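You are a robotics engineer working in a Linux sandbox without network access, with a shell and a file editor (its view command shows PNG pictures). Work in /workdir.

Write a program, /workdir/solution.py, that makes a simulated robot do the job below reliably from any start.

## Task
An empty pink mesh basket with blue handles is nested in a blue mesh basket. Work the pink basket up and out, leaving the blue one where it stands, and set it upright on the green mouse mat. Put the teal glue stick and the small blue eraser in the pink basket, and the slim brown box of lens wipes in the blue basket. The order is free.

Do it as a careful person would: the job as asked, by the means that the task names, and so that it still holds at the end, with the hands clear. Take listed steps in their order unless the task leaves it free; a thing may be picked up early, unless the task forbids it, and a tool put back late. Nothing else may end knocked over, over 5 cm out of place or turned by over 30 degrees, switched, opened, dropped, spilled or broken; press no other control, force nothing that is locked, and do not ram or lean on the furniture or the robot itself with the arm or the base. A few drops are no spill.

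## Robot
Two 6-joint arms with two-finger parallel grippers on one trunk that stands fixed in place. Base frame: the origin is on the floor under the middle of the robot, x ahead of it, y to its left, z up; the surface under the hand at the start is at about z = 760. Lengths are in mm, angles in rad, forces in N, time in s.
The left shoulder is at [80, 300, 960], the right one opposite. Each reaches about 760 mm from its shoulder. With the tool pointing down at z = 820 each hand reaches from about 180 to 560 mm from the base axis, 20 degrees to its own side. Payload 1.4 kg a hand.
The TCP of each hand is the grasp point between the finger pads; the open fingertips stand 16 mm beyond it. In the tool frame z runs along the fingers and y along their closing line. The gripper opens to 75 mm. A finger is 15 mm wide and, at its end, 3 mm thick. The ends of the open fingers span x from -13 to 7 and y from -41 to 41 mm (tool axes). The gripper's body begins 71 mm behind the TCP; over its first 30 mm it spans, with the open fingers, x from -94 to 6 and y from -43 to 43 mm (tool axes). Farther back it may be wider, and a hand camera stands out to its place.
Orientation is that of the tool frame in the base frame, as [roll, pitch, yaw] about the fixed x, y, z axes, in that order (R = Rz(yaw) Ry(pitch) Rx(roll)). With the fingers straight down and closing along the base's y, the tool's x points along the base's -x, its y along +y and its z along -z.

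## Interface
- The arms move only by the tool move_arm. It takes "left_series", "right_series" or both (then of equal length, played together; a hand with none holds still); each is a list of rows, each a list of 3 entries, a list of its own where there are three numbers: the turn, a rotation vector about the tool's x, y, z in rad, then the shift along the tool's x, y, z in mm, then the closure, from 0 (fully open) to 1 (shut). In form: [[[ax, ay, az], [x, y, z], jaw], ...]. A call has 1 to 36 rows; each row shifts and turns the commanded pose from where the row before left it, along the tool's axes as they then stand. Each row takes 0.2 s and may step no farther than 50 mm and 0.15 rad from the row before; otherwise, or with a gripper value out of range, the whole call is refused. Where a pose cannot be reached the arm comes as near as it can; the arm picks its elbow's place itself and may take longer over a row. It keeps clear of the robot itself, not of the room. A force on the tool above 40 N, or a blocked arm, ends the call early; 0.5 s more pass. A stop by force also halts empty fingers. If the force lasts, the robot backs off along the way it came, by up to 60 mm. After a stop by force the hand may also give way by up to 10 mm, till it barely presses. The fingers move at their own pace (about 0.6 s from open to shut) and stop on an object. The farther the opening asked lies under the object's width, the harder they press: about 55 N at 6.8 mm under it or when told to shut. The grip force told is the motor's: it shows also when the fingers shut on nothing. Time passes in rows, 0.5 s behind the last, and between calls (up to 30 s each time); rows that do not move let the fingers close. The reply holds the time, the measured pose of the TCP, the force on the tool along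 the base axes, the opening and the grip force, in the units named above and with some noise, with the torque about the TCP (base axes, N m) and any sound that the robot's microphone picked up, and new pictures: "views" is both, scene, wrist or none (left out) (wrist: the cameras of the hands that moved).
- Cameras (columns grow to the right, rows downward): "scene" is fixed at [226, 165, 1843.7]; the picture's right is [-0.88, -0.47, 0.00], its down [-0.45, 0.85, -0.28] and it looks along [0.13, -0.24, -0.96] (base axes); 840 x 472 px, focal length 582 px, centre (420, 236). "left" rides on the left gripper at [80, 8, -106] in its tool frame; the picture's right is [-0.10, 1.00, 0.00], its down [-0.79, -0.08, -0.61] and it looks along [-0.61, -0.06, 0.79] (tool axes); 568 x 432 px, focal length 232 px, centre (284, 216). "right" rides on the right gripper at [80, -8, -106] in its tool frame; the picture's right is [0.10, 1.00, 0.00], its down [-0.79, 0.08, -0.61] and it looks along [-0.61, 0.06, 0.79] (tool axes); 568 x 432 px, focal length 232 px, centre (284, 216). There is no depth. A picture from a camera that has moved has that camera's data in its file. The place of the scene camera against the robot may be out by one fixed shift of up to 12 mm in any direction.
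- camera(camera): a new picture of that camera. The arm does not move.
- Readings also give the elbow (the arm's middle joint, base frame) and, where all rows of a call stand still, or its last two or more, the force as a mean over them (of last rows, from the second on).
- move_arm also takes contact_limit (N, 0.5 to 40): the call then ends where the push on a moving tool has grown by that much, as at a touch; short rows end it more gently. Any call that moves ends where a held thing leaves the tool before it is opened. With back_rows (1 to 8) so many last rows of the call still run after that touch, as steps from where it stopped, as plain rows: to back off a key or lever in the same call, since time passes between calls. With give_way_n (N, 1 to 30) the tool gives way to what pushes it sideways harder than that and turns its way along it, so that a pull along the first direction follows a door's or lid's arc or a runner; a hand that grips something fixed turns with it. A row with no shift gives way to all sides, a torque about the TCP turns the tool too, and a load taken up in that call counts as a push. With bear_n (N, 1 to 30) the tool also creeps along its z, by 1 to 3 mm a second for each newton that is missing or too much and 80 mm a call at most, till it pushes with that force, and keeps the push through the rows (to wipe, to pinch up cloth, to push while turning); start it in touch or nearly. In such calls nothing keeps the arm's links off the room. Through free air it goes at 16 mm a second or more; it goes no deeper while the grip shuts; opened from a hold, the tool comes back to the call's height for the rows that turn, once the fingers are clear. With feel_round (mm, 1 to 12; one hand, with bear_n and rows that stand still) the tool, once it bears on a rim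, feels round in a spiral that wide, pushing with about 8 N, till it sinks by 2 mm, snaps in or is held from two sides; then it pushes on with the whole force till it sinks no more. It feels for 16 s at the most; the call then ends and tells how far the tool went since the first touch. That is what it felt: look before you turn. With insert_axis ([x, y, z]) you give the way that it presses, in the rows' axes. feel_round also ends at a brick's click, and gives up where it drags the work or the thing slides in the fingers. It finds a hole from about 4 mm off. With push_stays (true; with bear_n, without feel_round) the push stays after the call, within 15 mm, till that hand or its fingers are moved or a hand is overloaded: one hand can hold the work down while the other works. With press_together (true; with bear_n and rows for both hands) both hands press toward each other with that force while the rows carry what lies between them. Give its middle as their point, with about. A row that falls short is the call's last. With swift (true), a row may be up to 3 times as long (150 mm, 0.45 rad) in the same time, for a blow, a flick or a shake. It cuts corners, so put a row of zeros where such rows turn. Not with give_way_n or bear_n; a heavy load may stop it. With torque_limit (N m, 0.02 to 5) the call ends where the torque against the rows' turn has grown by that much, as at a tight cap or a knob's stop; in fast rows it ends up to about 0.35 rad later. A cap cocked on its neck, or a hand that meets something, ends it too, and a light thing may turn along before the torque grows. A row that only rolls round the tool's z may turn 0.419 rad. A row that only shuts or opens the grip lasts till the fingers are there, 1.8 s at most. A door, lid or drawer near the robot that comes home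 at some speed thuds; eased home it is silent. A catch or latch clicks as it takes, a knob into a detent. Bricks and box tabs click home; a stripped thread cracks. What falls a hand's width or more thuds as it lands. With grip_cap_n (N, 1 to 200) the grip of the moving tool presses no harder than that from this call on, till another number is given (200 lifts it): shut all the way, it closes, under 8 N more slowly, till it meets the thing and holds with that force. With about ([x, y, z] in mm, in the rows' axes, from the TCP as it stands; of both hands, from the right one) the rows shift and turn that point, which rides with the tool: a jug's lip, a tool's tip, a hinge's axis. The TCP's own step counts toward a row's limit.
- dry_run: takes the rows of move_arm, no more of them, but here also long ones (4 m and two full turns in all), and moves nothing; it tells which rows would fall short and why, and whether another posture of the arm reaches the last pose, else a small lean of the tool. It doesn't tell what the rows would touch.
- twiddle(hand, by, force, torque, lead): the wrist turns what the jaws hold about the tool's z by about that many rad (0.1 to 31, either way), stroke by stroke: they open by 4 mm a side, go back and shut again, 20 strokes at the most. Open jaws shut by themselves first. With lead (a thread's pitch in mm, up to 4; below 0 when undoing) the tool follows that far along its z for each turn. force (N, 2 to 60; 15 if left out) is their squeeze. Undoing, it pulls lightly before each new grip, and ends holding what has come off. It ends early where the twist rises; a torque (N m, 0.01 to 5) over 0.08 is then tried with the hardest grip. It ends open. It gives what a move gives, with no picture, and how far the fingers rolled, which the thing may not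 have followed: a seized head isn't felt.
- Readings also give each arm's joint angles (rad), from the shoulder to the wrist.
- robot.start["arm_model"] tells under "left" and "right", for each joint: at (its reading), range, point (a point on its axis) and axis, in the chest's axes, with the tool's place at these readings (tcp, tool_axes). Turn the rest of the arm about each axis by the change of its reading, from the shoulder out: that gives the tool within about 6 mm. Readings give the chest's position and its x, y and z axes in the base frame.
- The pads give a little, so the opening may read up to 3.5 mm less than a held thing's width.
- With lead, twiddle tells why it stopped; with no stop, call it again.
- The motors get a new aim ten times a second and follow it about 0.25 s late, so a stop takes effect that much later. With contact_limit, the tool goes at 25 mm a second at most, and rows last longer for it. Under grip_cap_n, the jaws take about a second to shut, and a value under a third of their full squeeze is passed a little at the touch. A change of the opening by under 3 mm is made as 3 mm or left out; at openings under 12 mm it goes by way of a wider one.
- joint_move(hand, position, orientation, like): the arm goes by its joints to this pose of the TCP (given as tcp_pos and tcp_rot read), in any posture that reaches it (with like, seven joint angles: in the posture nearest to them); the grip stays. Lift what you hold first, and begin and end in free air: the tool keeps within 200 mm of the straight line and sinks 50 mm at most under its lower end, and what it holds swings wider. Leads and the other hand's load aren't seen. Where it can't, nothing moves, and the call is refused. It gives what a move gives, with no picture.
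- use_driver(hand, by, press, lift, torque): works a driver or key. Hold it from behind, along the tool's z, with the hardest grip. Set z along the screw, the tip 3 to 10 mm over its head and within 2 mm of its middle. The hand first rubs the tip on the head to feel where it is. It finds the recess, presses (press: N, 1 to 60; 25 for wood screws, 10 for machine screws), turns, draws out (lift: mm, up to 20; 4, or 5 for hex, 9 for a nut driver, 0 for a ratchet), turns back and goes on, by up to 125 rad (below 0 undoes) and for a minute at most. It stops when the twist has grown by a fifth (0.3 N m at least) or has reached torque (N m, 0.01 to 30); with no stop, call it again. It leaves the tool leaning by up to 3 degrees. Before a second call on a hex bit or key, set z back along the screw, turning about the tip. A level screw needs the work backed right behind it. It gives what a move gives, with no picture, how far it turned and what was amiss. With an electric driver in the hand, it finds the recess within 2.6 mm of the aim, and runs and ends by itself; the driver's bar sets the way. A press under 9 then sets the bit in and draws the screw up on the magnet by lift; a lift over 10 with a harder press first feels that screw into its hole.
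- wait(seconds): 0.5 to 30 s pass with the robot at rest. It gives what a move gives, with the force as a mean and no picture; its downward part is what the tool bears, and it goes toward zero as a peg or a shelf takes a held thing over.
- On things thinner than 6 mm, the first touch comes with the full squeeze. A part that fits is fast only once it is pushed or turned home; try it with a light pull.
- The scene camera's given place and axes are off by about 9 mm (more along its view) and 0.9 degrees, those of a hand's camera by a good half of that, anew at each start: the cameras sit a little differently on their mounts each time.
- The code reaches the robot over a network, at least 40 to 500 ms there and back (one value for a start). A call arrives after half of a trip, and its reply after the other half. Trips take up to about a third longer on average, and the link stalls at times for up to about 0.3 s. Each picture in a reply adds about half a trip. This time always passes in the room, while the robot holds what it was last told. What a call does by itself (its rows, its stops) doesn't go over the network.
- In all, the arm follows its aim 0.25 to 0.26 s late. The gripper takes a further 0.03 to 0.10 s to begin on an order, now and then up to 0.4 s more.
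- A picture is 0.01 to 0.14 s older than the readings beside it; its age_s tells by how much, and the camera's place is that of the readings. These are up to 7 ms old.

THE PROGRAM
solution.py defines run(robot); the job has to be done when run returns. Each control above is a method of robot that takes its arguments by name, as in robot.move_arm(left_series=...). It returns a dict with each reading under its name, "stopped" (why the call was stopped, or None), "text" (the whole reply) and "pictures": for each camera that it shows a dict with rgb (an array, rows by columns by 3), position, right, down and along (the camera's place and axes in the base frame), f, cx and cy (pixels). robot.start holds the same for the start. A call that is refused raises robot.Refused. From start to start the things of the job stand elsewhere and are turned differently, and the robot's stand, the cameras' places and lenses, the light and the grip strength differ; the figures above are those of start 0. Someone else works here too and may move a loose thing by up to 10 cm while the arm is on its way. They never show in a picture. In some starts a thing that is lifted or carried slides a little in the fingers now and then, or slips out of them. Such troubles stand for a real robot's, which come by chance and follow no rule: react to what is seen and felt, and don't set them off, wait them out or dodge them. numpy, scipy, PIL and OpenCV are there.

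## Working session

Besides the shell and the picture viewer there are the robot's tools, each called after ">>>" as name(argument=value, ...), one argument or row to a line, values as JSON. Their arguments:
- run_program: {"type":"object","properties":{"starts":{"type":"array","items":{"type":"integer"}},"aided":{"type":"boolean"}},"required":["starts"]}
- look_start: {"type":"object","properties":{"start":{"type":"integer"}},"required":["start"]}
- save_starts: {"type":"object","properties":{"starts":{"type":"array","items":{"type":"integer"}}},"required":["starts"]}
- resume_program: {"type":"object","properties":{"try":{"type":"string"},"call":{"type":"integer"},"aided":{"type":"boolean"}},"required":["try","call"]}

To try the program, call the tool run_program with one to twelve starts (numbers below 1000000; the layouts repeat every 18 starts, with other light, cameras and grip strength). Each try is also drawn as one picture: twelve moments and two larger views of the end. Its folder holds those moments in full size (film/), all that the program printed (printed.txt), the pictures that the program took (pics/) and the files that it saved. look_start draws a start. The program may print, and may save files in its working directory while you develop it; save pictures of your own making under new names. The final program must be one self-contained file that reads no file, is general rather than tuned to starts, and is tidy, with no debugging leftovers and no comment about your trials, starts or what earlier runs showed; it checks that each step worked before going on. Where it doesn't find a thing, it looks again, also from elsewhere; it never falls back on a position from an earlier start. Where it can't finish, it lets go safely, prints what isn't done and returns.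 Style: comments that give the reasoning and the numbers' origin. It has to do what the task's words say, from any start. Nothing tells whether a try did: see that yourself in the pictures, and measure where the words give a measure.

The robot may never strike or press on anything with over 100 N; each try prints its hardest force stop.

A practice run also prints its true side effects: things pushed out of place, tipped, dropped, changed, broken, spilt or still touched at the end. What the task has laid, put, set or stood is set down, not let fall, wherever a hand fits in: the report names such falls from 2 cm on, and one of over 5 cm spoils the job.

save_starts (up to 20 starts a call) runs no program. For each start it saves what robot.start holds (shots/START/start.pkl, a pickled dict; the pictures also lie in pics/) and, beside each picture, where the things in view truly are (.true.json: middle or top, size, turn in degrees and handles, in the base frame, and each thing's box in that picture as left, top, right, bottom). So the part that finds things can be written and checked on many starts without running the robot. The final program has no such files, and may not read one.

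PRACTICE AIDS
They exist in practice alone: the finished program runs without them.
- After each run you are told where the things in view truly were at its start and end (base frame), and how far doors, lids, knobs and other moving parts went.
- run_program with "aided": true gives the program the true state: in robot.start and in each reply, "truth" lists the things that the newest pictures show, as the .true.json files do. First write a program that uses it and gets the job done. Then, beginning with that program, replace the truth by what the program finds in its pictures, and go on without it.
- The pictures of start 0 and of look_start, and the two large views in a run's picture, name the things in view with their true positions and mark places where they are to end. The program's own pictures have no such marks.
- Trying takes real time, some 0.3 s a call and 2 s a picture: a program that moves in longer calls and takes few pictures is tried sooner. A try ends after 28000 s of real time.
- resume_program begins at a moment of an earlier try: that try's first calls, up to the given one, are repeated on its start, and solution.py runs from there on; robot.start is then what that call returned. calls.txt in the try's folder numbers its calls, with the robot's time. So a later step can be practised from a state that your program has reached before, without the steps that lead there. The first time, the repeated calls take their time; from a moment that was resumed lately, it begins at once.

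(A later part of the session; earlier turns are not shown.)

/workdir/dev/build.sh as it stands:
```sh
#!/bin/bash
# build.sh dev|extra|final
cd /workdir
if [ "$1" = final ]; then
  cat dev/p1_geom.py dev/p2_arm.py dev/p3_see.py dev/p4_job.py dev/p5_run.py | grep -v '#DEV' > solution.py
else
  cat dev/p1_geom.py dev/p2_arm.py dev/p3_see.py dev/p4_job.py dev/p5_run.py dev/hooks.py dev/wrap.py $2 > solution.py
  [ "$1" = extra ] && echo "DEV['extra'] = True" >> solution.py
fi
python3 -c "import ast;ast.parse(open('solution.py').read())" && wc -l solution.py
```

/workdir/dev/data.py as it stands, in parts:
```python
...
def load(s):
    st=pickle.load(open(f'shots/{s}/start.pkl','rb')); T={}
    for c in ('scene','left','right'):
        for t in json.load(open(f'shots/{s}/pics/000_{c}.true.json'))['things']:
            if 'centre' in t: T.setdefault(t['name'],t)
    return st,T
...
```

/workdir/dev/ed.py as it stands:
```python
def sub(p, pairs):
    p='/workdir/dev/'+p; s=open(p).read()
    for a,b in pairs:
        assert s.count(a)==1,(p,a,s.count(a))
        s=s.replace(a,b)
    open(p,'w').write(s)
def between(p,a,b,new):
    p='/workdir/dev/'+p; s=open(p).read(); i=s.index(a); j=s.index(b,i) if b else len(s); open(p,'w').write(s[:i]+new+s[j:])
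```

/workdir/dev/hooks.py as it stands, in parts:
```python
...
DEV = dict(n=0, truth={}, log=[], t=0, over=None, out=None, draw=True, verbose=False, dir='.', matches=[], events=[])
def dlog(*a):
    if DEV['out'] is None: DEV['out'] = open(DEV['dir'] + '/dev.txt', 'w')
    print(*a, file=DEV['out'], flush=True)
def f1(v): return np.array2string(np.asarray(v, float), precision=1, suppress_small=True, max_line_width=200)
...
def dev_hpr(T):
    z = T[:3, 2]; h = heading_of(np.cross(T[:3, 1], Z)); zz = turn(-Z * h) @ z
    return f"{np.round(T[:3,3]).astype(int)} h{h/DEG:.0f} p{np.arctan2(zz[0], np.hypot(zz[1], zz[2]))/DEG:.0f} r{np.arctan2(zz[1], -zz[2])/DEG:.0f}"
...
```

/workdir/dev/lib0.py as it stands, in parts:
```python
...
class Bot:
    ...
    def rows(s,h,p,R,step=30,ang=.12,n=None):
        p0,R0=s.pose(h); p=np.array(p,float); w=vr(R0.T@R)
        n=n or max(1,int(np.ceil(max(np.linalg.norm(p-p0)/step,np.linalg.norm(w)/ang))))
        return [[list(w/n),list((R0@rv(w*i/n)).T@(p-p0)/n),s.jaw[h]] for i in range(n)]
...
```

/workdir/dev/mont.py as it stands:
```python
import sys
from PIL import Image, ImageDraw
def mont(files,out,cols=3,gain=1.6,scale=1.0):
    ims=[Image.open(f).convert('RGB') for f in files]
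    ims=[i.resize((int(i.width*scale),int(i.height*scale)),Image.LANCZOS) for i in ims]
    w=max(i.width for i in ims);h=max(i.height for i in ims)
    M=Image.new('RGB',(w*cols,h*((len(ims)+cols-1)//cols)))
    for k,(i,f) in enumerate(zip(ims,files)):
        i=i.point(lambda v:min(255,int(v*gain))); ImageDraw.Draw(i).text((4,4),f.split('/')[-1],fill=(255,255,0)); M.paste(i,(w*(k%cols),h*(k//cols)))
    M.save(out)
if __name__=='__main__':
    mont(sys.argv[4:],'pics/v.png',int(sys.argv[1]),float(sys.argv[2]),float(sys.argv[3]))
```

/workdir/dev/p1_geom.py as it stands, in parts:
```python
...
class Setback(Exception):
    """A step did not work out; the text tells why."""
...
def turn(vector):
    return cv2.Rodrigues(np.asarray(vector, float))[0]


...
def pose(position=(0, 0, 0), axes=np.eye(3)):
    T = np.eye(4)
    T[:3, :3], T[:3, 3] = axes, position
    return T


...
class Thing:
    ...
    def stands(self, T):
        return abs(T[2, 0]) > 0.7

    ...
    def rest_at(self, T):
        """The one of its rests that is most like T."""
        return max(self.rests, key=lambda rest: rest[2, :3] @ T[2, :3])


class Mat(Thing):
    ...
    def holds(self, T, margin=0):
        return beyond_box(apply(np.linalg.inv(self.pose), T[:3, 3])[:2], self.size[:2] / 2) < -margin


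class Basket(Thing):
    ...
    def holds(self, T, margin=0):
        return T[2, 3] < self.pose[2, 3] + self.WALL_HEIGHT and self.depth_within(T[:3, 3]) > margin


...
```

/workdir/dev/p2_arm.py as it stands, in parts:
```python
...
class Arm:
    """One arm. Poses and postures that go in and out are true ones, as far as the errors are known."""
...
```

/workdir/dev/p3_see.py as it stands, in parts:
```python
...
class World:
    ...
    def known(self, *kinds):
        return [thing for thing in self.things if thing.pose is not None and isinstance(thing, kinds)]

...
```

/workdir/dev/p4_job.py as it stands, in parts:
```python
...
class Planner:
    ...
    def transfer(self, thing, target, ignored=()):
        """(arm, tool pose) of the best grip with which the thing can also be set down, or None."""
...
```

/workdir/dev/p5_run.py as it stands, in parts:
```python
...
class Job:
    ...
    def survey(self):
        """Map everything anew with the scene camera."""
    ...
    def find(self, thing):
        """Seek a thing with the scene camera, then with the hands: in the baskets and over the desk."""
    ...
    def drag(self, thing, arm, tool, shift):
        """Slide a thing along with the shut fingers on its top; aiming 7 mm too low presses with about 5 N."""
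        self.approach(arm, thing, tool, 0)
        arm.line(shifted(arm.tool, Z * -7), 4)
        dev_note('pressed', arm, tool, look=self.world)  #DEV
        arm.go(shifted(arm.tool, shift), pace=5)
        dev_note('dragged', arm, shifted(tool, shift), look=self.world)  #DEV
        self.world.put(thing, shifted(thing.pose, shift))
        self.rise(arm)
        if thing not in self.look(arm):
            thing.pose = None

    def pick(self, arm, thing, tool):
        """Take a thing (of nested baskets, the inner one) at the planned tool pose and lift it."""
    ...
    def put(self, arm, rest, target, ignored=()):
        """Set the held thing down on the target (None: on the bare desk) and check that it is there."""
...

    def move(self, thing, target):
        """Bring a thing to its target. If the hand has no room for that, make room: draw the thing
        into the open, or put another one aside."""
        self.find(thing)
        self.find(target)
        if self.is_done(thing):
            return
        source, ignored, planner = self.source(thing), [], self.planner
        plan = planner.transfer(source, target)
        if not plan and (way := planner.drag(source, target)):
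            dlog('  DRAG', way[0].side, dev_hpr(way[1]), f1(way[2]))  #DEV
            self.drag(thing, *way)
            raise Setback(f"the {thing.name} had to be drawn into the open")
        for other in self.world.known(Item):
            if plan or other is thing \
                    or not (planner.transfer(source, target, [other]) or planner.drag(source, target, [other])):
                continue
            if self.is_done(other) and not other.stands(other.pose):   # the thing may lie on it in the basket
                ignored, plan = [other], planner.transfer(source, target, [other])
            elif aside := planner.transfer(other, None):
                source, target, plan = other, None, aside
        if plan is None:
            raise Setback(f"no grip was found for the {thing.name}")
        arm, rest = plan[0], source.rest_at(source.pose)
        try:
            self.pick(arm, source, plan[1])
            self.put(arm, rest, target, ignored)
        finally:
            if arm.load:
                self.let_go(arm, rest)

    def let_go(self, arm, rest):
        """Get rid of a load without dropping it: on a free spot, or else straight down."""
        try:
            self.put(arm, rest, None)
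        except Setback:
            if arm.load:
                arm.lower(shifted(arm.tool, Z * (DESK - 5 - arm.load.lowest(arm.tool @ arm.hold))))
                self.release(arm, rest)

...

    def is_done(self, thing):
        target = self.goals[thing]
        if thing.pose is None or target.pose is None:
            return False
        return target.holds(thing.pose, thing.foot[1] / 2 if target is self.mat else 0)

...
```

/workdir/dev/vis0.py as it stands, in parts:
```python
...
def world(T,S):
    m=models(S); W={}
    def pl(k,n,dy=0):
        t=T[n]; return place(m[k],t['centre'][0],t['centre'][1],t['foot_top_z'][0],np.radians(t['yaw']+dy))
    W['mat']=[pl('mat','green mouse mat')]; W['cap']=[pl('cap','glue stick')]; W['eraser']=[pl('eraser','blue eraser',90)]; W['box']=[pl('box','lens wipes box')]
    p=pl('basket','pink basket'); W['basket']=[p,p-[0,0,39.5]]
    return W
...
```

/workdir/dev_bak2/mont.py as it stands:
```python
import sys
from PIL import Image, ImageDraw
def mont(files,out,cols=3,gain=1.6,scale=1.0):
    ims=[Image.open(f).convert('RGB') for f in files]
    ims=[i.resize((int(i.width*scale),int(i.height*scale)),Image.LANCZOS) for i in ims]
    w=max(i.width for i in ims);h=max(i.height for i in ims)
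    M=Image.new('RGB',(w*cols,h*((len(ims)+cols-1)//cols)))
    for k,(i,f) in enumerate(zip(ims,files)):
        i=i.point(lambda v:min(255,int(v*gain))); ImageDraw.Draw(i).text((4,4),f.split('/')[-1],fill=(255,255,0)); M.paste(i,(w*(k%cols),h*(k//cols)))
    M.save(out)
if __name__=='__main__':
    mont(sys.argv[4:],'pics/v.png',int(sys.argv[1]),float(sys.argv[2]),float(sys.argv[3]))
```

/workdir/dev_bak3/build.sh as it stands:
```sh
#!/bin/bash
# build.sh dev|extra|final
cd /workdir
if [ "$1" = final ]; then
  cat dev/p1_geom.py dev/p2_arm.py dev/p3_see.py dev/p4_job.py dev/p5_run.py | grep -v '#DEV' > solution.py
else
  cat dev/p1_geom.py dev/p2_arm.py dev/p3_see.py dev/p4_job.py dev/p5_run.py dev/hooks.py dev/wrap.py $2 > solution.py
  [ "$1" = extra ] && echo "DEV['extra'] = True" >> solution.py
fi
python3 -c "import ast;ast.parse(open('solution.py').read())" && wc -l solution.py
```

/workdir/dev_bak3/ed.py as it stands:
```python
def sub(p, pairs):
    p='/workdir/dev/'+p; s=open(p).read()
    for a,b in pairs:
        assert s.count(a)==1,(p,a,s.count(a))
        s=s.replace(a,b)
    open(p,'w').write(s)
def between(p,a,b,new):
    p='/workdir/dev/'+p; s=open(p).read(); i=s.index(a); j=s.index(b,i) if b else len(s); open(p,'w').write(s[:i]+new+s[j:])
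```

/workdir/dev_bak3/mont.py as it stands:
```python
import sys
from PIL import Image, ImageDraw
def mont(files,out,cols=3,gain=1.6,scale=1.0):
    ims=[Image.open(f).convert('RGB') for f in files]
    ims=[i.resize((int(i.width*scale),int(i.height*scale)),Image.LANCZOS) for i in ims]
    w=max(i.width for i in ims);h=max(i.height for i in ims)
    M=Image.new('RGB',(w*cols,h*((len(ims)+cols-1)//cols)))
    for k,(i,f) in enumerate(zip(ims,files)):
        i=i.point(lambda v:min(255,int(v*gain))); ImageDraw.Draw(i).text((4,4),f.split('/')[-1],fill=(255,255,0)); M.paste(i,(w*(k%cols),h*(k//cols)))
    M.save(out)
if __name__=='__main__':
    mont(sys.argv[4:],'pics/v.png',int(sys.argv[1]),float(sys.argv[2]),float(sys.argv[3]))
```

```bash
cd /workdir && grep -l "slipped" runs/*/dev.txt; grep -B12 -A25 "slipped" runs/009_start0/dev.txt | cut -c1-250 | head -70; grep -h "    load" runs/01[0-4]*/dev.txt | awk '{print $2}' | sort | uniq -c; grep -h "held e" runs/01[0-4]*/dev.txt | sed 's/.*held//' | tr -d '[]e' | awk '{ if ($3+0>6 || $3+0<-6) print }' | head -20
```

```text
runs/008_start0/dev.txt
runs/009_start0/dev.txt
  [121s #62] r 3r  tool [ 353.2 -316.9  944.7] open 46.2 F [3.3, 0.5, 0.8]  
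  V17 right: gree q0.96/0.6 e[-4 -3 -1]-0d; blue q0.76/0.8 e[-1 1 0]0d; pink q0.80/0.8 e[-6 -3 0]0d; glue q0.94/1.0 e[-3 -3 0] 
  [123s #64] r 6r  tool [ 380.1 -317.4  888.4] open 46.2 F [-2.6, -0.2, 0.5]  
  V18 right: gree q0.98/0.6 e[-4 -3 -1]-0d; pink q0.78/0.7 e[-6 -3 0]0d; glue q0.93/1.0 e[-4 -3 0] 
  descend: want [ 380 -317  843] h2 p30 r0 off [-0.8 -0.8 46.9] [ 0.3 -0.7 -2.1]
  [125s #66] r 5r  tool [ 381.9 -317.9  867.3] open 46.2 F [-1.9, -0.1, 0.7]  
  [127s #67] r 6r  tool [ 382.  -317.9  845.5] open 46.2 F [-1.5, 0.2, 2.0]  
  [128s #68] r 1r  tool [ 379.7 -317.2  842.2] open 46.2 F [1.5, -0.6, 3.2]  
  at grip: want [ 380 -317  843] h2 p30 r0 off [-0.7  0.1 -0.7] [ 0.  -0.  -0.1]
  X19 pink bask [ 533 -279  802] y-90 t0; glue stic [ 392 -314  808] y148 t0; blue eras [ 537 -265  773] y89 t0; lens wipe [505 225 768] y-71 t0; blue bask [489   0 799] y-90 t0 
  [130s #70] r 3r g tool [ 378.7 -316.8  840.7] open 24.2 F [0.1, -0.8, 1.5]  
  [134s #71] r 23r  tool [ 376.8 -316.   895.5] open 0.0 F [-0.4, -0.3, 0.4] STOP row 11 (right hand): the held thing left the tool; the commanded pose is now the measured one 
SETBACK the glue stick slipped out of the fingers
MOVE glue stick
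  [139s #72] r 20r  tool [ 201.4 -596.8  939.4] open 0.0 F [-1.8, 5.4, -2.5]  
  V20 scene: gree q0.97/0.8 [ 537 -282  760]; blue q0.97/1.0 [487   0 760]; pink q0.73/1.0 e[-4 -2 0]0d; box  q0.86/1.0 e[0 2 0]0d; eras q0.81/1.0 e[ 0 -3 0]1d; glue q0.86/1.0 e[-4 -2 0] 
  PLAN glue stick 13.6 r [ 375 -316  843] h0 p30 r0 | 13.2 r [ 375 -314  843] h-15 p30 r0
  [145s #74] r 20r  tool [ 345.4 -320.9  940.7] open 0.0 F [0.6, 0.4, 0.3]  
  [146s #75] r 3r  tool [ 346.  -319.5  940.9] open 45.6 F [2.5, -0.6, 0.9]  
  V21 right: gree q0.98/0.6 e[-4 -3 -1]-0d; blue q0.76/0.8 e[-3 -1 0]-0d; pink q0.85/0.8 e[-4 -3 0]0d; glue q0.95/1.0 e[-4 -2 0] 
  [148s #77] r 6r  tool [ 376.8 -318.8  892.6] open 45.6 F [-0.5, -1.4, 2.1]  
  V22 right: gree q0.99/0.6 e[-4 -3 -1]-0d; pink q0.79/0.7 e[-4 -2 0]0d; glue q0.94/1.0 e[-4 -2 0] 
  descend: want [ 375 -316  843] h-0 p30 r0 off [ 2.  -3.3 50.9] [-0.2 -0.8 -0. ]
  [151s #79] r 6r  tool [ 375.7 -315.4  865.2] open 45.6 F [1.0, -1.5, 2.1]  
  [153s #80] r 6r  tool [ 374.1 -315.7  843.2] open 45.6 F [-0.7, -0.5, 2.9]  
  at grip: want [ 375 -316  843] h-0 p30 r0 off [-1.2  0.6  0.4] [-0.1  0.   0.2]
  X23 pink bask [ 533 -279  802] y-90 t0; glue stic [ 387 -314  808] y157 t0; blue eras [ 537 -265  773] y89 t0; lens wipe [505 225 768] y-71 t0; blue bask [489   0 799] y-90 t0 
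  [156s #82] r 3r g tool [ 373.8 -315.6  841.7] open 24.0 F [0.7, -0.7, 1.2]  
  [161s #83] r 25r  tool [ 371.8 -315.3  955. ] open 24.0 F [0.6, 0.0, -3.9]  
  [162s #84] r 2r  tool [ 373.8 -315.7  963.5] open 24.0 F [1.1, -0.3, -2.1]  
  lifted: want [ 375 -316  843] h-0 p30 r0 off [ -1.6   0.6 120.6] [-0.3  0.5  0.2]
  X24 pink bask [ 533 -279  802] y-90 t0; glue stic [ 386 -313  928] y157 t1; blue eras [ 537 -265  773] y89 t0; lens wipe [505 225 768] y-71 t0; blue bask [489   0 799] y-90 t0 held e[-3 -3 2] tilt1
  place: want [ 503 -311  847] h-1 p30 r0 off [-129.5   -4.7  116.8] [-0.3  0.5  1.5]
  [165s #86] r 10r  tool [ 503.9 -312.   976.2] open 24.0 F [-4.0, -0.6, -2.3]  
  [166s #87] r 1r  tool [ 504.9 -310.8  967.1] open 24.0 F [0.8, 0.3, 1.1]  
    load glue stick q 0.92 [-0.5 -0.5  0.6] [-0.1 -0.3  0.1] tilt 0 e[-4 -2 -2]
  V25 right: gree q0.08/0.6 NO; blue q0.78/0.5 e[-2 1 0]-0d; pink q0.93/0.7 e[-5 -2 0]0d; eras q0.90/1.0 e[-3 -1 0]1d 
  place: want [ 502 -310  847] h-1 p30 r-0 off [  4.2  -1.4 123.8] [0.5 0.2 0.7]
     14 box
     17 eraser
     17 glue
 5 4 30d
  4 -2 -7-0d tilt3
 10 21 24d tilt1
 16 21 -64d tilt1
 20 18 52d tilt1
 17 27 -32d tilt2
  8 -2 -10d tilt1
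  6 -2 -41d tilt3
 10 -3 -50d
  5 -1 40d
  4 -3 -102d tilt4
 5 8 10d tilt1
 6 2 10d
  5 8 -61d
  6 1 -60d tilt6
  4 8 -11d tilt2
 2 7 21d tilt1
  1 4 -31d tilt1
 -3 5 -41d tilt1
 5 0 20d
```

```bash
cd /workdir/dev && cat > e7.py <<'E'
from ed import sub, between
between('p5_run.py', '    def move(self', '    def let_go', '''    def carry(self, thing, target, arm, tool, ignored=()):
        rest = thing.rest_at(thing.pose)
        try:
            self.pick(arm, thing, tool)
            self.put(arm, rest, target, ignored)
        finally:
            if arm.load:
                self.let_go(arm, rest)

''')
sub('p5_run.py', [("aiming 7 mm too low presses with about 5 N", "aiming 9 mm too low presses with 5 to 10 N"), ("Z * -7), 4)", "Z * -9), 4)"),
('''    def is_done(self, thing):''', '''    def move(self, thing, target):
        """Bring a thing to its target. If the hand has no room for that, make room: draw the thing
        into the open, or put another one aside."""
        self.find(thing)
        self.find(target)
        if self.is_done(thing):
            return
        source, planner = self.source(thing), self.planner
        others = [other for other in self.world.known(Item) if other is not thing]
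        # Where a basket's floor has no room left, the thing may rest on what lies there.
        beneath = [other for other in others
                   if target is not self.mat and target.holds(other.pose) and not other.stands(other.pose)]
        for ignored in [[]] + [[other] for other in beneath]:
            if plan := planner.transfer(source, target, ignored):
                return self.carry(source, target, *plan, ignored)
        if plan := planner.drag(source, target, beneath):
            dlog('  DRAG', plan[0].side, dev_hpr(plan[1]), f1(plan[2]))  #DEV
            self.drag(thing, *plan)
            raise Setback(f"the {thing.name} had to be drawn into the open")
        for other in others:
            if any(way(source, target, [other, *beneath]) for way in (planner.transfer, planner.drag)) \\
                    and (plan := planner.transfer(other, None)):
                return self.carry(other, None, *plan)
        self.survey()   # the map may be out of date
        raise Setback(f"no grip was found for the {thing.name}")

    def is_done(self, thing):''')])
E
python3 e7.py; cat > x_slip.py <<'E'

# forced slips: SLIPS[start basket xy-independent] name -> (height over grip, sideways distance)
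_command = Arm.command
def slipping(self, rows, **options):
    if not self.load: DEV['from'] = None; return _command(self, rows, **options)
    if DEV['from'] is None: DEV['from'] = self.read[:3, 3].copy()
    key = self.load.name[:4]
    if key not in SLIPS or options: return _command(self, rows, **options)
    T = self.read
    for i, r in enumerate(rows):
        T = T @ pose(r[1], turn(r[0])); d = T[:3, 3] - DEV['from']
        if d[2] > SLIPS[key][0] and np.hypot(*d[:2]) >= SLIPS[key][1]:
            del SLIPS[key]; dlog('FORCED SLIP', key, f1(d))
            _command(self, rows[:i + 1])
            w = 1 - (self.opening + (22 if key == 'pink' else 5)) / 75
            _command(self, [[[0, 0, 0], [0, 0, 0], w]] * 2)
            return _command(self, [r[:2] + [w] for r in rows[i + 1:i + 6]] + [[[0, 0, 0], [0, 0, 0], 1.0]] * 3) or 'slip'
    return _command(self, rows, **options)
Arm.command = slipping
_run2 = run
def run(robot):
    global SLIPS
    SLIPS = [dict(pink=(35, 0), glue=(100, 20), box_=(0, 0)), dict(pink=(70, 0), eras=(90, 60), glue=(100, 50)),
             dict(pink=(50, 170), glue=(90, 30))][int(robot.start['pictures']['scene']['rgb'].sum()) % 3 if PICK is None else PICK]
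    SLIPS['box '] = (100, 80); dlog('SLIPS', SLIPS)
    _run2(robot)
PICK = None
E
cd /workdir; dev/build.sh extra dev/x_slip.py; cd dev;  export OMP_NUM_THREADS=1 OPENBLAS_NUM_THREADS=1; (timeout 400 python3 t41.py lie 0 18 > off/mc_a.txt 2>&1 &); timeout 400 python3 t41.py lie 18 18 > off/mc_b.txt 2>&1; sleep 5; cat off/mc_a.txt off/mc_b.txt | cut -c1-130
```

```text
1411 solution.py
0 0 OK pin era <glu [ 398. -320.] y16 room 23> glu-on box 10s
1 1 OK pin era <glu [472. -67.] y58 room 52> glu-on box 6s
2 2 OK pin era <glu [327. -12.] y-33 room 65> glu-on box 9s
3 3 OK pin era <glu [360. -47.] y174 room 83> glu-on box 9s
4 4 OK pin era <glu [ 370. -208.] y32 room 62> glu-on box 4s
5 5 OK pin era <glu [400. -94.] y-153 room 21> DRAG[-70.   0.] h30 p40 r-12 glu-on box 13s
6 6 OK pin era <glu [421. -86.] y148 room 48> glu-on box 7s
7 7 OK pin era <glu [ 348. -136.] y-49 room 61> glu-on box 9s
8 8 OK pin era <glu [389. -24.] y103 room 11> DRAG[-61. -35.] h30 p40 r-0 glu-on box 12s
9 9 OK pin era <glu [450. -63.] y11 room 28> DRAG[-61. -35.] h0 p25 r12 glu-on box 16s
10 10 OK pin era <glu [364.   7.] y55 room 39> glu-on box 7s
11 11 OK pin era <glu [ 386. -130.] y-119 room 78> glu-on box 5s
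12 12 OK pin era <glu [ 400. -125.] y-1 room 40> glu-on box 13s
13 13 OK pin era <glu [366.  -2.] y20 room 24> glu-on box 13s
14 14 OK pin era <glu [ 395. -218.] y-78 room 28> DRAG[-70.   0.] h30 p40 r-12 glu-on box 16s
18 0 OK pin era <glu [ 373. -365.] y113 room 91> glu-on box 10s
19 1 OK pin era <glu [439. -59.] y110 room 70> glu-on box 7s
20 2 OK pin era <glu [332.  31.] y29 room 10> glu-on box 9s
21 3 OK pin era <glu [402.  41.] y-75 room 27> DRAG[-10. -17.] h-60 p40 r12 glu-on box 6s
22 4 OK pin era <glu [ 336. -254.] y36 room 89> glu-on box 4s
23 5 OK pin era <glu [461. -24.] y52 room 11> DRAG[45.  0.] h0 p25 r0 glu-on box 7s
24 6 OK pin era <glu [ 435. -151.] y-129 room 31> DRAG[-61. -35.] h30 p40 r-12 glu-on box 7s
25 7 OK pin era <glu [ 364. -149.] y87 room 39> glu-on box 7s
26 8 OK pin era <glu [323. -72.] y-138 room 78> glu-on box 7s
27 9 OK pin era <glu [487. -39.] y49 room 6> DRAG[70.  0.] h30 p40 r12 glu-on box 10s
28 10 OK pin era <glu [328.  31.] y132 room 81> glu-on box 7s
29 11 OK pin era <glu [ 366. -189.] y-152 room 56> glu-on box 4s
30 12 OK pin era <glu [418. -79.] y-12 room 54> glu-on box 12s
31 13 OK pin era <glu [345. -49.] y-90 room 83> glu-on box 12s
32 14 OK pin era <glu [ 393. -203.] y30 room 3> glu-on box 9s
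33 15 OK pin era <glu [466. -71.] y4 room 37> glu-on box 6s
34 16 OK pin era <glu [353.   2.] y97 room 80> glu-on box 12s
35 17 OK pin era <glu [ 367. -172.] y15 room 89> glu-on box 8s
```

>>> run_program(
  starts=[24,25,26,27],
  aided=true,
)

```text
start 24: the program ran to its end; ended at 615 s after 207 calls; force stops 0; side effects: none; picture: runs/015_start24/film.png
truly, at the start (base frame, mm): pink basket middle [490.0, 50.0, 839.0], turned -90.0 degrees; green mouse mat top [509.0, -237.0, 762.0], turned -88.0 degrees; glue stick middle [374.0, -166.0, 808.0], turned -27.0 degrees; pink basket top [490.0, 50.0, 803.0], turned -90.0 degrees; blue eraser middle [398.0, -354.0, 768.0], turned -100.0 degrees; lens wipes box middle [365.0, 132.0, 768.0], turned -89.0 degrees; blue basket top [490.0, 50.0, 763.0], turned -90.0 degrees; green mouse mat middle [540.0, -230.0, 761.0], turned -90.0 degrees; pink basket left handle middle [490.0, 111.0, 881.0], turned to -0.0 degrees (shut 0.0, open 100.0); blue basket left handle middle [490.0, 111.0, 842.0], turned to -0.0 degrees (shut 0.0, open 100.0); blue basket middle [490.0, 50.0, 799.0], turned -90.0 degrees; pink basket right handle middle [490.0, -11.0, 881.0], turned to -0.0 degrees (shut 0.0, open 100.0); blue butterfly claw hair clip jaw middle [685.0, 322.0, 781.0], turned to -0.0 degrees (shut 0.0, open 52.0); blue basket right handle middle [490.0, -11.0, 842.0], turned to -0.0 degrees (shut 0.0, open 100.0); blue butterfly claw hair clip middle [685.0, 322.0, 767.0], turned -115.0 degrees; black claw hair clip jaw middle [698.0, 244.0, 774.0], turned to -0.0 degrees (shut 0.0, open 52.0)
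truly, at the end (base frame, mm): pink basket middle [523.0, -230.0, 802.0], turned -90.0 degrees; green mouse mat top [509.0, -237.0, 762.0], turned -88.0 degrees; glue stick middle [174.0, -140.0, 58.0], turned -80.0 degrees; pink basket top [523.0, -230.0, 765.0], turned -90.0 degrees; blue eraser middle [527.0, -246.0, 773.0], turned -90.0 degrees; lens wipes box middle [475.0, 47.0, 771.0], turned -91.0 degrees; blue basket top [489.0, 42.0, 763.0], turned -91.0 degrees
truly, parts that move: pink basket left handle turns from 0 (shut) to 100 (open) degrees: -0 at the start, -0 to -0 on the way, -0 at the end; blue basket left handle turns from 0 (shut) to 100 (open) degrees: -0 at the start, -0 to -0 on the way, -0 at the end; pink basket right handle turns from 0 (shut) to 100 (open) degrees: -0 at the start, -0 to -0 on the way, -0 at the end; blue butterfly claw hair clip jaw turns from 0 (shut) to 52 (open) degrees: -0 at the start, -0 to -0 on the way, -0 at the end; blue basket right handle turns from 0 (shut) to 100 (open) degrees: -0 at the start, -0 to -0 on the way, -0 at the end; black claw hair clip jaw turns from 0 (shut) to 52 (open) degrees: -0 at the start, -0 to -0 on the way, -0 at the end; pink plush hair clip jaw turns from 0 (shut) to 24 (open) degrees: -0 at the start, -0 to -0 on the way, -0 at the end; cream spotted bow hair clip jaw turns from 0 (shut) to 24 (open) degrees: -0 at the start, -0 to -0 on the way, -0 at the end
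Setback: the pink basket slipped out of the fingers.
Setback: the glue stick slipped out of the fingers.
Setback: the glue stick was not found.
Setback: the glue stick was not found.
Setback: the glue stick was not found.
Setback: the glue stick was not found.
Setback: the glue stick is not where it was.
Setback: the box of lens wipes slipped out of the fingers.
Not done: the glue stick is not known to be on or in the pink basket.

start 25: the program ran to its end; ended at 449 s after 175 calls; force stops 0; side effects: none; picture: runs/015_start25/film.png
truly, at the start (base frame, mm): pink basket middle [440.0, 0.0, 839.0], turned -90.0 degrees; green mouse mat top [459.0, -287.0, 762.0], turned -88.0 degrees; glue stick middle [348.0, -149.0, 808.0], turned 107.0 degrees; pink basket top [440.0, 0.0, 803.0], turned -90.0 degrees; blue eraser middle [309.0, -290.0, 768.0], turned -3.0 degrees; lens wipes box middle [477.0, 171.0, 768.0], turned -167.0 degrees; blue basket top [440.0, 0.0, 763.0], turned -90.0 degrees; green mouse mat middle [490.0, -280.0, 761.0], turned -90.0 degrees; pink basket right handle middle [440.0, -61.0, 881.0], turned to -0.0 degrees (shut 0.0, open 100.0); pink basket left handle middle [440.0, 61.0, 881.0], turned to -0.0 degrees (shut 0.0, open 100.0); blue basket right handle middle [440.0, -61.0, 842.0], turned to -0.0 degrees (shut 0.0, open 100.0); blue basket left handle middle [440.0, 61.0, 842.0], turned to -0.0 degrees (shut 0.0, open 100.0); blue butterfly claw hair clip jaw middle [635.0, 272.0, 781.0], turned to -0.0 degrees (shut 0.0, open 52.0); blue butterfly claw hair clip middle [635.0, 272.0, 767.0], turned -115.0 degrees; black claw hair clip jaw middle [648.0, 194.0, 774.0], turned to -0.0 degrees (shut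 0.0, open 52.0); black claw hair clip middle [646.0, 194.0, 765.0], turned -70.0 degrees
truly, at the end (base frame, mm): pink basket middle [468.0, -279.0, 802.0], turned -90.0 degrees; green mouse mat top [459.0, -287.0, 762.0], turned -88.0 degrees; glue stick middle [470.0, -281.0, 793.0], turned 178.0 degrees; pink basket top [468.0, -279.0, 765.0], turned -90.0 degrees; blue eraser middle [471.0, -305.0, 773.0], turned -1.0 degrees; lens wipes box middle [440.0, 14.0, 771.0], turned -91.0 degrees; blue basket top [438.0, 15.0, 763.0], turned -91.0 degrees; pink basket right handle middle [468.0, -340.0, 844.0], turned to -0.0 degrees (shut 0.0, open 100.0)
truly, parts that move: pink basket right handle turns from 0 (shut) to 100 (open) degrees: -0 at the start, -0 to -0 on the way, -0 at the end; pink basket left handle turns from 0 (shut) to 100 (open) degrees: -0 at the start, -0 to -0 on the way, -0 at the end; blue basket right handle turns from 0 (shut) to 100 (open) degrees: -0 at the start, -0 to -0 on the way, -0 at the end; blue basket left handle turns from 0 (shut) to 100 (open) degrees: -0 at the start, -0 to -0 on the way, -0 at the end; blue butterfly claw hair clip jaw turns from 0 (shut) to 52 (open) degrees: -0 at the start, -0 to -0 on the way, -0 at the end; black claw hair clip jaw turns from 0 (shut) to 52 (open) degrees: -0 at the start, -0 to -0 on the way, -0 at the end; pink plush hair clip jaw turns from 0 (shut) to 24 (open) degrees: -0 at the start, -0 to -0 on the way, -0 at the end; silver bow hair clip jaw turns from 0 (shut) to 24 (open) degrees: -0 at the start, -0 to -0 on the way, -0 at the end
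Setback: the pink basket slipped out of the fingers.
Setback: the glue stick slipped out of the fingers.
Setback: the box of lens wipes slipped out of the fingers.

start 26: the program ran to its end; ended at 507 s after 222 calls; force stops 0; side effects: none; picture: runs/015_start26/film.png
truly, at the start (base frame, mm): pink basket middle [440.0, 100.0, 839.0], turned -90.0 degrees; green mouse mat top [459.0, -187.0, 762.0], turned -88.0 degrees; glue stick middle [326.0, -59.0, 808.0], turned 173.0 degrees; pink basket top [440.0, 100.0, 803.0], turned -90.0 degrees; blue eraser middle [309.0, -174.0, 768.0], turned 176.0 degrees; lens wipes box middle [372.0, 415.0, 768.0], turned 62.0 degrees; blue basket top [440.0, 100.0, 763.0], turned -90.0 degrees; pink basket left handle middle [440.0, 161.0, 881.0], turned to -0.0 degrees (shut 0.0, open 100.0); blue basket left handle middle [440.0, 161.0, 842.0], turned to -0.0 degrees (shut 0.0, open 100.0); green mouse mat middle [490.0, -180.0, 761.0], turned -90.0 degrees; blue basket middle [440.0, 100.0, 799.0], turned -90.0 degrees; pink basket right handle middle [440.0, 39.0, 881.0], turned to -0.0 degrees (shut 0.0, open 100.0); blue bow hair clip middle [624.0, 224.0, 767.0], turned -32.0 degrees; blue basket right handle middle [440.0, 39.0, 842.0], turned to -0.0 degrees (shut 0.0, open 100.0); blue butterfly claw hair clip jaw middle [635.0, 372.0, 781.0], turned to -0.0 degrees (shut 0.0, open 52.0); black claw hair clip jaw middle [648.0, 294.0, 774.0], turned to -0.0 degrees (shut 0.0, open 52.0)
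truly, at the end (base frame, mm): pink basket middle [465.0, -212.0, 802.0], turned -90.0 degrees; green mouse mat top [460.0, -187.0, 762.0], turned -88.0 degrees; glue stick middle [469.0, -217.0, 778.0], turned -179.0 degrees; pink basket top [465.0, -212.0, 765.0], turned -90.0 degrees; blue eraser middle [347.0, -202.0, 768.0], turned 179.0 degrees; lens wipes box middle [440.0, 97.0, 771.0], turned -95.0 degrees; blue basket top [439.0, 95.0, 763.0], turned -95.0 degrees; pink basket right handle middle [465.0, -272.0, 844.0], turned to -0.0 degrees (shut 0.0, open 100.0)
truly, parts that move: pink basket left handle turns from 0 (shut) to 100 (open) degrees: -0 at the start, -0 to -0 on the way, -0 at the end; blue basket left handle turns from 0 (shut) to 100 (open) degrees: -0 at the start, -0 to -0 on the way, -0 at the end; pink basket right handle turns from 0 (shut) to 100 (open) degrees: -0 at the start, -0 to -0 on the way, -0 at the end; blue basket right handle turns from 0 (shut) to 100 (open) degrees: -0 at the start, -0 to -0 on the way, -0 at the end; blue butterfly claw hair clip jaw turns from 0 (shut) to 52 (open) degrees: -0 at the start, -0 to -0 on the way, -0 at the end; black claw hair clip jaw turns from 0 (shut) to 52 (open) degrees: -0 at the start, -0 to -0 on the way, -0 at the end; cream spotted bow hair clip jaw turns from 0 (shut) to 24 (open) degrees: -0 at the start, -0 to -0 on the way, -0 at the end; silver bow hair clip jaw turns from 0 (shut) to 24 (open) degrees: -0 at the start, -0 to -0 on the way, -0 at the end
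Setback: the pink basket slipped out of the fingers.
Setback: the eraser slipped out of the fingers.
Setback: the eraser had to be drawn into the open.
Setback: the eraser had to be drawn into the open.
Setback: the eraser had to be drawn into the open.
Setback: the eraser had to be drawn into the open.
Setback: the eraser had to be drawn into the open.
Setback: the glue stick slipped out of the fingers.
Setback: things lie otherwise than planned round the glue stick.
Setback: the box of lens wipes slipped out of the fingers.
Not done: the eraser is not known to be on or in the pink basket.

start 27: the program ran to its end; ended at 472 s after 166 calls; force stops 0; side effects: none; picture: runs/015_start27/film.png
truly, at the start (base frame, mm): pink basket middle [440.0, 50.0, 839.0], turned -90.0 degrees; green mouse mat top [459.0, -237.0, 762.0], turned -88.0 degrees; glue stick middle [431.0, -74.0, 808.0], turned 13.0 degrees; pink basket top [440.0, 50.0, 803.0], turned -90.0 degrees; blue eraser middle [331.0, -105.0, 768.0], turned -137.0 degrees; lens wipes box middle [442.0, 209.0, 768.0], turned -131.0 degrees; blue basket top [440.0, 50.0, 763.0], turned -90.0 degrees; green mouse mat middle [490.0, -230.0, 761.0], turned -90.0 degrees; pink basket left handle middle [440.0, 111.0, 881.0], turned to -0.0 degrees (shut 0.0, open 100.0); blue basket left handle middle [440.0, 111.0, 842.0], turned to -0.0 degrees (shut 0.0, open 100.0); blue butterfly claw hair clip jaw middle [635.0, 322.0, 781.0], turned to -0.0 degrees (shut 0.0, open 52.0); blue butterfly claw hair clip middle [635.0, 322.0, 767.0], turned -115.0 degrees; blue basket middle [440.0, 50.0, 799.0], turned -90.0 degrees; black claw hair clip jaw middle [648.0, 244.0, 774.0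], turned to -0.0 degrees (shut 0.0, open 52.0); black claw hair clip middle [646.0, 244.0, 765.0], turned -70.0 degrees; blue bow hair clip middle [624.0, 174.0, 767.0], turned -32.0 degrees
truly, at the end (base frame, mm): pink basket middle [466.0, -231.0, 802.0], turned -90.0 degrees; green mouse mat top [459.0, -237.0, 762.0], turned -88.0 degrees; glue stick middle [450.0, -204.0, 814.0], turned -2.0 degrees; pink basket top [466.0, -231.0, 765.0], turned -90.0 degrees; blue eraser middle [467.0, -246.0, 773.0], turned -92.0 degrees; lens wipes box middle [427.0, 48.0, 771.0], turned 87.0 degrees; blue basket top [437.0, 45.0, 763.0], turned -93.0 degrees; pink basket right handle middle [466.0, -292.0, 844.0], turned to -0.0 degrees (shut 0.0, open 100.0)
truly, parts that move: pink basket left handle turns from 0 (shut) to 100 (open) degrees: -0 at the start, -0 to 0.2 on the way, -0 at the end; blue basket left handle turns from 0 (shut) to 100 (open) degrees: -0 at the start, -0 to -0 on the way, -0 at the end; blue butterfly claw hair clip jaw turns from 0 (shut) to 52 (open) degrees: -0 at the start, -0 to -0 on the way, -0 at the end; black claw hair clip jaw turns from 0 (shut) to 52 (open) degrees: -0 at the start, -0 to -0 on the way, -0 at the end; pink basket right handle turns from 0 (shut) to 100 (open) degrees: -0 at the start, -0 to -0 on the way, -0 at the end; blue basket right handle turns from 0 (shut) to 100 (open) degrees: -0 at the start, -0 to -0 on the way, -0 at the end; cream spotted bow hair clip jaw turns from 0 (shut) to 24 (open) degrees: -0 at the start, -0 to -0 on the way, -0 at the end; pink plush hair clip jaw turns from 0 (shut) to 24 (open) degrees: -0 at the start, -0 to -0 on the way, -0 at the end
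Setback: the pink basket slipped out of the fingers.
Setback: the eraser slipped out of the fingers.
Setback: the glue stick slipped out of the fingers.
Setback: the box of lens wipes slipped out of the fingers.
```

```bash
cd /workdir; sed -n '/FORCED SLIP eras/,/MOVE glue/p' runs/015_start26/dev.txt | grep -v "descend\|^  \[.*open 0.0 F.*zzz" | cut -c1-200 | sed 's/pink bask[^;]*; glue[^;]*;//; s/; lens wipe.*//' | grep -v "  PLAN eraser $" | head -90
```

```text
FORCED SLIP eras [ 64.5  -4.1 122.8]
  [138s #58] r 8r  tool [ 386.9 -185.9  909.2] open 25.5 F [-4.9, -0.5, -1.1]  
  [140s #59] r 2r  tool [ 387.2 -185.6  909.3] open 30.4 F [-4.0, -0.7, -1.2]  heard: thud
  [143s #60] r 8r  tool [ 426.1 -193.   909.2] open 0.0 F [1.2, 0.2, 0.4]  
SETBACK the eraser slipped out of the fingers
MOVE eraser
  [149s #61] r 26r  tool [ 195.8 -595.5  935.9] open 0.0 F [0.2, 0.0, -0.9]  
  V18 scene: gree q0.88/1.0 [ 505 -185  760]; blue q0.98/1.0 [458  93 760]; pink q0.87/1.0 e[14 -5 0]-1d; box  q0.92/1.0 e[26 5 0]-1d; eras q0.78/1.0 e[15 -3 0]-1d; glue q0.79/1.0 e[15 -2 0] 
  PLAN eraser 6.7 r [ 328 -220  780] h87 p22 r-0 | 6.0 r [ 328 -218  780] h87 p15 r0
  DRAG right [ 382 -186  792] h60 p40 r-12 [-60.6 -35.    0. ]
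  [162s #63] r 36r  tool [ 348.2 -226.4  901.9] open 0.0 F [3.6, -1.0, 1.0]  
  [163s #64] r 3r  tool [ 348.1 -226.5  901.9] open 0.0 F [3.0, -0.4, 0.8]  
  V19 right: gree q0.99/0.3 e[14 -4 -1]-1d; pink q0.74/0.9 e[14 -4 0]-1d; eras q0.87/1.0 e[15 -2 0]-1d 
  [167s #66] r 12r  tool [ 380.4 -186.2  833.2] open 0.0 F [-2.5, -1.9, -1.6]  
  V20 right: pink q0.71/0.7 e[14 -4 0]-1d; eras q0.89/0.9 e[15 -2 0]-1d 
  [170s #68] r 6r  tool [ 382.4 -188.8  814.4] open 0.0 F [-1.3, -0.2, 2.2]  
  [172s #69] r 7r  tool [ 381.8 -182.5  791.2] open 0.0 F [-0.5, -0.9, 2.0]  
  [173s #70] r 3r  tool [ 383.1 -187.3  794.8] open 0.0 F [3.0, 1.6, -1.1]  
  [174s #71] r 1r  tool [ 382.6 -187.8  796.7] open 0.0 F [1.2, 2.3, -1.8]  
  at grip: want [ 382 -186  792] h60 p40 r-12 off [ 0.8 -1.9  4.7] [ 0.  -0.7  0.2]
  X21  blue eras [ 374 -176  768] y178 t0
  [176s #73] r 5r  tool [ 381.6 -187.9  790.1] open 0.0 F [-2.6, 0.2, 7.2]  
  pressed: want [ 382 -186  792] h60 p40 r-12 off [-0.4 -1.7 -1.9] [ 0.1 -0.6  0.5]
  X22  blue eras [ 374 -176  768] y178 t0
  [181s #75] r 18r  tool [ 323.  -223.   788.4] open 0.0 F [2.1, 1.8, -1.7]  
  dragged: want [ 321 -221  792] h60 p40 r-12 off [ 1.7 -1.7 -3.6] [-0.  -1.  -0.1]
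  X23  blue eras [ 373 -177  768] y178 t0
  [185s #77] r 16r  tool [ 324.  -224.1  898.6] open 0.0 F [0.4, -0.2, -2.7]  
  V24 right: gree q0.84/0.4 e[14 -4 -1]-1d; pink q0.75/0.9 e[14 -4 0]-1d; eras q0.88/1.0 e[15 -2 0]-0d 
SETBACK the eraser had to be drawn into the open
MOVE eraser
  PLAN eraser 6.8 r [ 327 -220  780] h88 p22 r-0 | 6.0 r [ 327 -218  780] h88 p15 r0
  DRAG right [ 381 -187  792] h60 p40 r-12 [-60.6 -35.    0. ]
  [191s #79] r 6r  tool [ 346.8 -228.9  896.1] open 0.0 F [-3.5, 1.1, 0.4]  
  [193s #80] r 3r  tool [ 346.8 -228.8  895.9] open 0.0 F [-2.6, 1.0, -0.2]  
  V25 right: gree q1.00/0.4 e[13 -4 -1]-1d; pink q0.76/0.8 e[14 -3 0]-1d; eras q0.87/1.0 e[15 -2 0]-0d 
  [196s #82] r 11r  tool [ 380.5 -186.   838. ] open 0.0 F [-3.4, -1.3, 1.2]  
  V26 right: pink q0.71/0.7 e[14 -3 0]-1d; eras q0.88/0.9 e[15 -2 0]-0d 
  [199s #84] r 7r  tool [ 380.  -186.1  813.4] open 0.0 F [0.8, -0.6, 1.8]  
  [201s #85] r 7r  tool [ 380.2 -186.7  791.6] open 0.0 F [0.9, -0.5, 3.1]  
  at grip: want [ 380 -187  792] h60 p40 r-12 off [-0.1 -0.2 -0.4] [ 0.  -0.1 -0.2]
  X27  blue eras [ 373 -177  768] y178 t0
  [203s #87] r 3r  tool [ 383.3 -185.7  789.7] open 0.0 F [-4.4, -2.0, 9.1]  
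  pressed: want [ 381 -187  792] h60 p40 r-12 off [ 2.6  1.1 -2.3] [ 0.7 -1.4 -0.1]
  X28  blue eras [ 376 -175  768] y178 t0
  [207s #89] r 17r  tool [ 321.2 -222.1  785.8] open 0.0 F [3.0, 0.4, -1.9]  
  dragged: want [ 320 -222  792] h60 p40 r-12 off [ 1.2 -0.3 -6.2] [ 0.2 -0.8 -0.5]
  X29  blue eras [ 369 -181  768] y178 t0
  [212s #91] r 16r  tool [ 322.  -222.7  899.2] open 0.0 F [-0.7, 0.9, -2.7]  
  V30 right: gree q0.88/0.4 e[14 -3 -1]-1d; pink q0.77/0.9 e[14 -3 0]-1d; eras q0.87/1.0 e[14 -1 0]-1d 
SETBACK the eraser had to be drawn into the open
MOVE eraser
  PLAN eraser 6.9 r [ 322 -223  780] h87 p22 r0 | 6.2 r [ 322 -221  780] h87 p15 r0
  DRAG right [ 376 -190  792] h60 p40 r-12 [-60.6 -35.    0. ]
  [220s #93] r 7r  tool [ 342.  -232.   895.2] open 0.0 F [-3.2, 0.6, -0.6]  
  [221s #94] r 3r  tool [ 342.1 -232.   895.2] open 0.0 F [-2.4, 1.1, -0.4]  
  V31 right: gree q0.98/0.4 e[13 -4 -1]-1d; pink q0.72/0.9 e[14 -3 0]-2d; eras q0.85/1.0 e[14 -1 0]-1d 
  [225s #96] r 12r  tool [ 374.8 -189.4  836.6] open 0.0 F [-3.2, -0.6, 1.0]  
  V32 right: pink q0.75/0.8 e[14 -3 0]-1d; eras q0.90/0.9 e[14 -1 0]-1d 
  [227s #98] r 6r  tool [ 376.1 -188.2  814. ] open 0.0 F [0.2, -0.5, 2.2]  
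  [229s #99] r 7r  tool [ 375.3 -191.2  791.8] open 0.0 F [-0.5, 1.5, 2.4]  
  at grip: want [ 376 -189  792] h60 p40 r-12 off [-0.5 -1.8 -0.2] [ 0.1  0.1 -0.3]
  X33  blue eras [ 369 -181  768] y178 t0
  [231s #101] r 3r  tool [ 376.4 -190.7  789.7] open 0.0 F [-4.9, -1.7, 12.3]  
  pressed: want [ 376 -190  792] h60 p40 r-12 off [ 0.7 -0.9 -2.3] [ 0.4 -0.3 -0.2]
  X34  blue eras [ 370 -180  768] y178 t0
  [236s #103] r 18r  tool [ 317.  -225.3  785.3] open 0.0 F [2.4, 1.1, -2.4]  
  dragged: want [ 315 -225  792] h60 p40 r-12 off [ 1.9 -0.6 -6.7] [-0.1 -0.8 -0.3]
  X35  blue eras [ 366 -184  768] y178 t0
  [240s #105] r 16r  tool [ 318.7 -225.6  898.9] open 0.0 F [0.1, 1.2, -3.7]  
  V36 right: gree q0.99/0.5 e[13 -3 -1]-1d; pink q0.79/1.0 e[14 -3 0]-1d; eras q0.87/1.0 e[14 -2 0]-0d 
SETBACK the eraser had to be drawn into the open
MOVE eraser
  PLAN eraser 6.5 r [ 341 -215  780] h88 p22 r-0 | 5.8 r [ 341 -213  780] h88 p15 r0
  DRAG right [ 373 -194  792] h60 p40 r-12 [-39.  -22.5   0. ]
  [244s #107] r 6r  tool [ 337.4 -236.2  895.9] open 0.0 F [-5.0, 0.2, -1.4]  
  [246s #108] r 3r  tool [ 337.6 -236.2  895.9] open 0.0 F [-2.4, 1.0, -0.6]  
  V37 right: gree q1.00/0.4 e[13 -4 -1]-1d; pink q0.80/0.9 e[14 -3 0]-1d; eras q0.84/1.0 e[14 -2 0]-0d 
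  [249s #110] r 12r  tool [ 373.3 -191.8  839.4] open 0.0 F [-2.7, -1.3, 1.3]  
  V38 right: pink q0.72/0.8 e[14 -2 0]-1d; eras q0.89/0.9 e[14 -2 0]-0d 
  [252s #112] r 8r  tool [ 372.8 -195.2  811.6] open 0.0 F [-2.2, 1.0, 3.2]  
  [254s #113] r 6r  tool [ 373.4 -193.3  792.2] open 0.0 F [0.1, -0.2, 3.3]  
  at grip: want [ 372 -193  792] h60 p40 r-12 off [1.  0.1 0.2] [-0.2 -0.2  0.1]
  X39  blue eras [ 366 -184  768] y178 t0
  [256s #115] r 3r  tool [ 373.5 -192.8  789.4] open 0.0 F [-5.2, -2.1, 13.2]  
  pressed: want [ 373 -194  792] h60 p40 r-12 off [ 0.8  0.9 -2.5] [ 0.1 -0.6  0.3]
  X40  blue eras [ 367 -184  768] y178 t0
  [259s #117] r 12r  tool [ 338.3 -214.   786.4] open 0.0 F [1.4, 0.8, -2.0]  
  dragged: want [ 334 -216  792] h60 p40 r-12 off [ 4.6  2.1 -5.6] [ 0.4 -1.4  0.1]
  X41  blue eras [ 363 -187  768] y179 t0
```

```bash
cd /workdir && sed -n '/FORCED SLIP glue/,/FORCED SLIP box/p' runs/015_start24/dev.txt | grep -v "^  \[" | cut -c1-220 | awk 'NR<14 || /glue q/ || /SETB/ || /PLAN/' | head -50
```

```text
FORCED SLIP glue [ 27.2  -5.2 119.8]
SETBACK the glue stick slipped out of the fingers
MOVE glue stick
  V25 scene: gree q0.98/1.0 [ 549 -235  760]; blue q0.91/1.0 [501  39 760]; pink q0.92/1.0 e[ 9 -5 0]-0d; box  q0.89/1.0 e[11 -2 0]-1d; eras q0.89/1.0 e[10 -5 0]-0d -glue
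  V26 left: gree q0.85/0.6 [ 548 -235  760]; blue q0.89/0.7 e[ 5 15 0]1d; pink q0.79/1.0 e[9 5 0]1d -glue
  V27 right: blue q0.77/0.6 e[ -8 -21 0]-87d; pink q0.91/0.6 e[ 9 -2 0]0d; eras q0.96/0.8 e[ 9 -2 0]-0d -glue
  V28 left:  -glue
  V29 left:  -glue
  V30 left: blue q0.86/0.8 e[ 4 12 0]-0d -glue
  V31 left: blue q0.83/0.8 e[6 5 0]0d; box  q0.93/1.0 e[6 2 0]1d -glue
  V32 right: gree q0.99/0.5 e[ 7 -1 -1]0d; blue q0.88/0.7 e[7 2 0]-0d; pink q0.81/1.0 e[ 7 -1 0]1d; box  q0.83/1.0 e[6 1 0]0d -glue
  V33 right: blue q0.85/1.0 e[7 1 0]0d; pink q0.89/0.6 e[ 7 -1 0]1d; box  q0.94/0.6 e[7 2 0]0d; eras q0.89/0.6 e[10 -1 0]-0d -glue
  V34 right: pink q0.79/0.7 e[ 6 -1 0]0d; eras q0.80/0.5 e[10 0 0]-0d -glue
SETBACK the glue stick was not found
SETBACK the glue stick was not found
SETBACK the glue stick was not found
SETBACK the glue stick was not found
  V69 scene: gree q0.98/1.0 [ 546 -228  760]; blue q0.93/1.0 [495  45 760]; pink q0.92/1.0 e[7 2 0]1d; box  q0.90/1.0 e[3 2 0]1d; eras q0.85/1.0 e[8 1 0]1d; glue q0.74/0.6 e[ 5 81 750] tilt90 
  PLAN glue stick 14.3 r [177 -67 843] h75 p30 r0 | 14.2 r [175 -66 843] h60 p30 r0
SETBACK the glue stick is not where it was
  PLAN box of lens wipes -4.4 l [368 144 780] h-88 p38 r-0 | -4.5 l [366 140 785] h-88 p22 r9
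```

```bash
cd /workdir && python3 dev/mont.py 2 1 1 runs/015_start24/v026.jpg runs/015_start24/v027.jpg runs/015_start24/v030.jpg runs/015_start24/v031.jpg; cat dev/t30.py; grep -h "V[0-9]" runs/015_start2[4-7]/dev.txt | grep -o "[a-z ]\{4\} q[^;]*" | grep -E "\]-?([5-9]|[0-9][0-9])d" | head
```

```text
import sys; sys.path.insert(0,'/workdir/dev')
from replay import *
S=code(); S.DEV['verbose']=True
def each(e,job,v,seen):
    a=v.arm
    if a: S.dlog('     offs',S.f1(a.offsets/S.DEG),'scales',S.f1(a.scales*100),'slack',S.f1(a.slack[:3]),S.f1(a.slack[3:]/S.DEG),'tool-read',S.f1(S.step_between(a.read,a.tool)[:3]),S.f1(S.step_between(a.read,a.tool)[3:]/S.DEG))
replay(sys.argv[1],S,upto=int(sys.argv[2]),each=each)
print(open('off/'+os.path.basename(sys.argv[1])+'/dev.txt').read())
blue q0.77/0.6 e[ -8 -21 0]-87d
```

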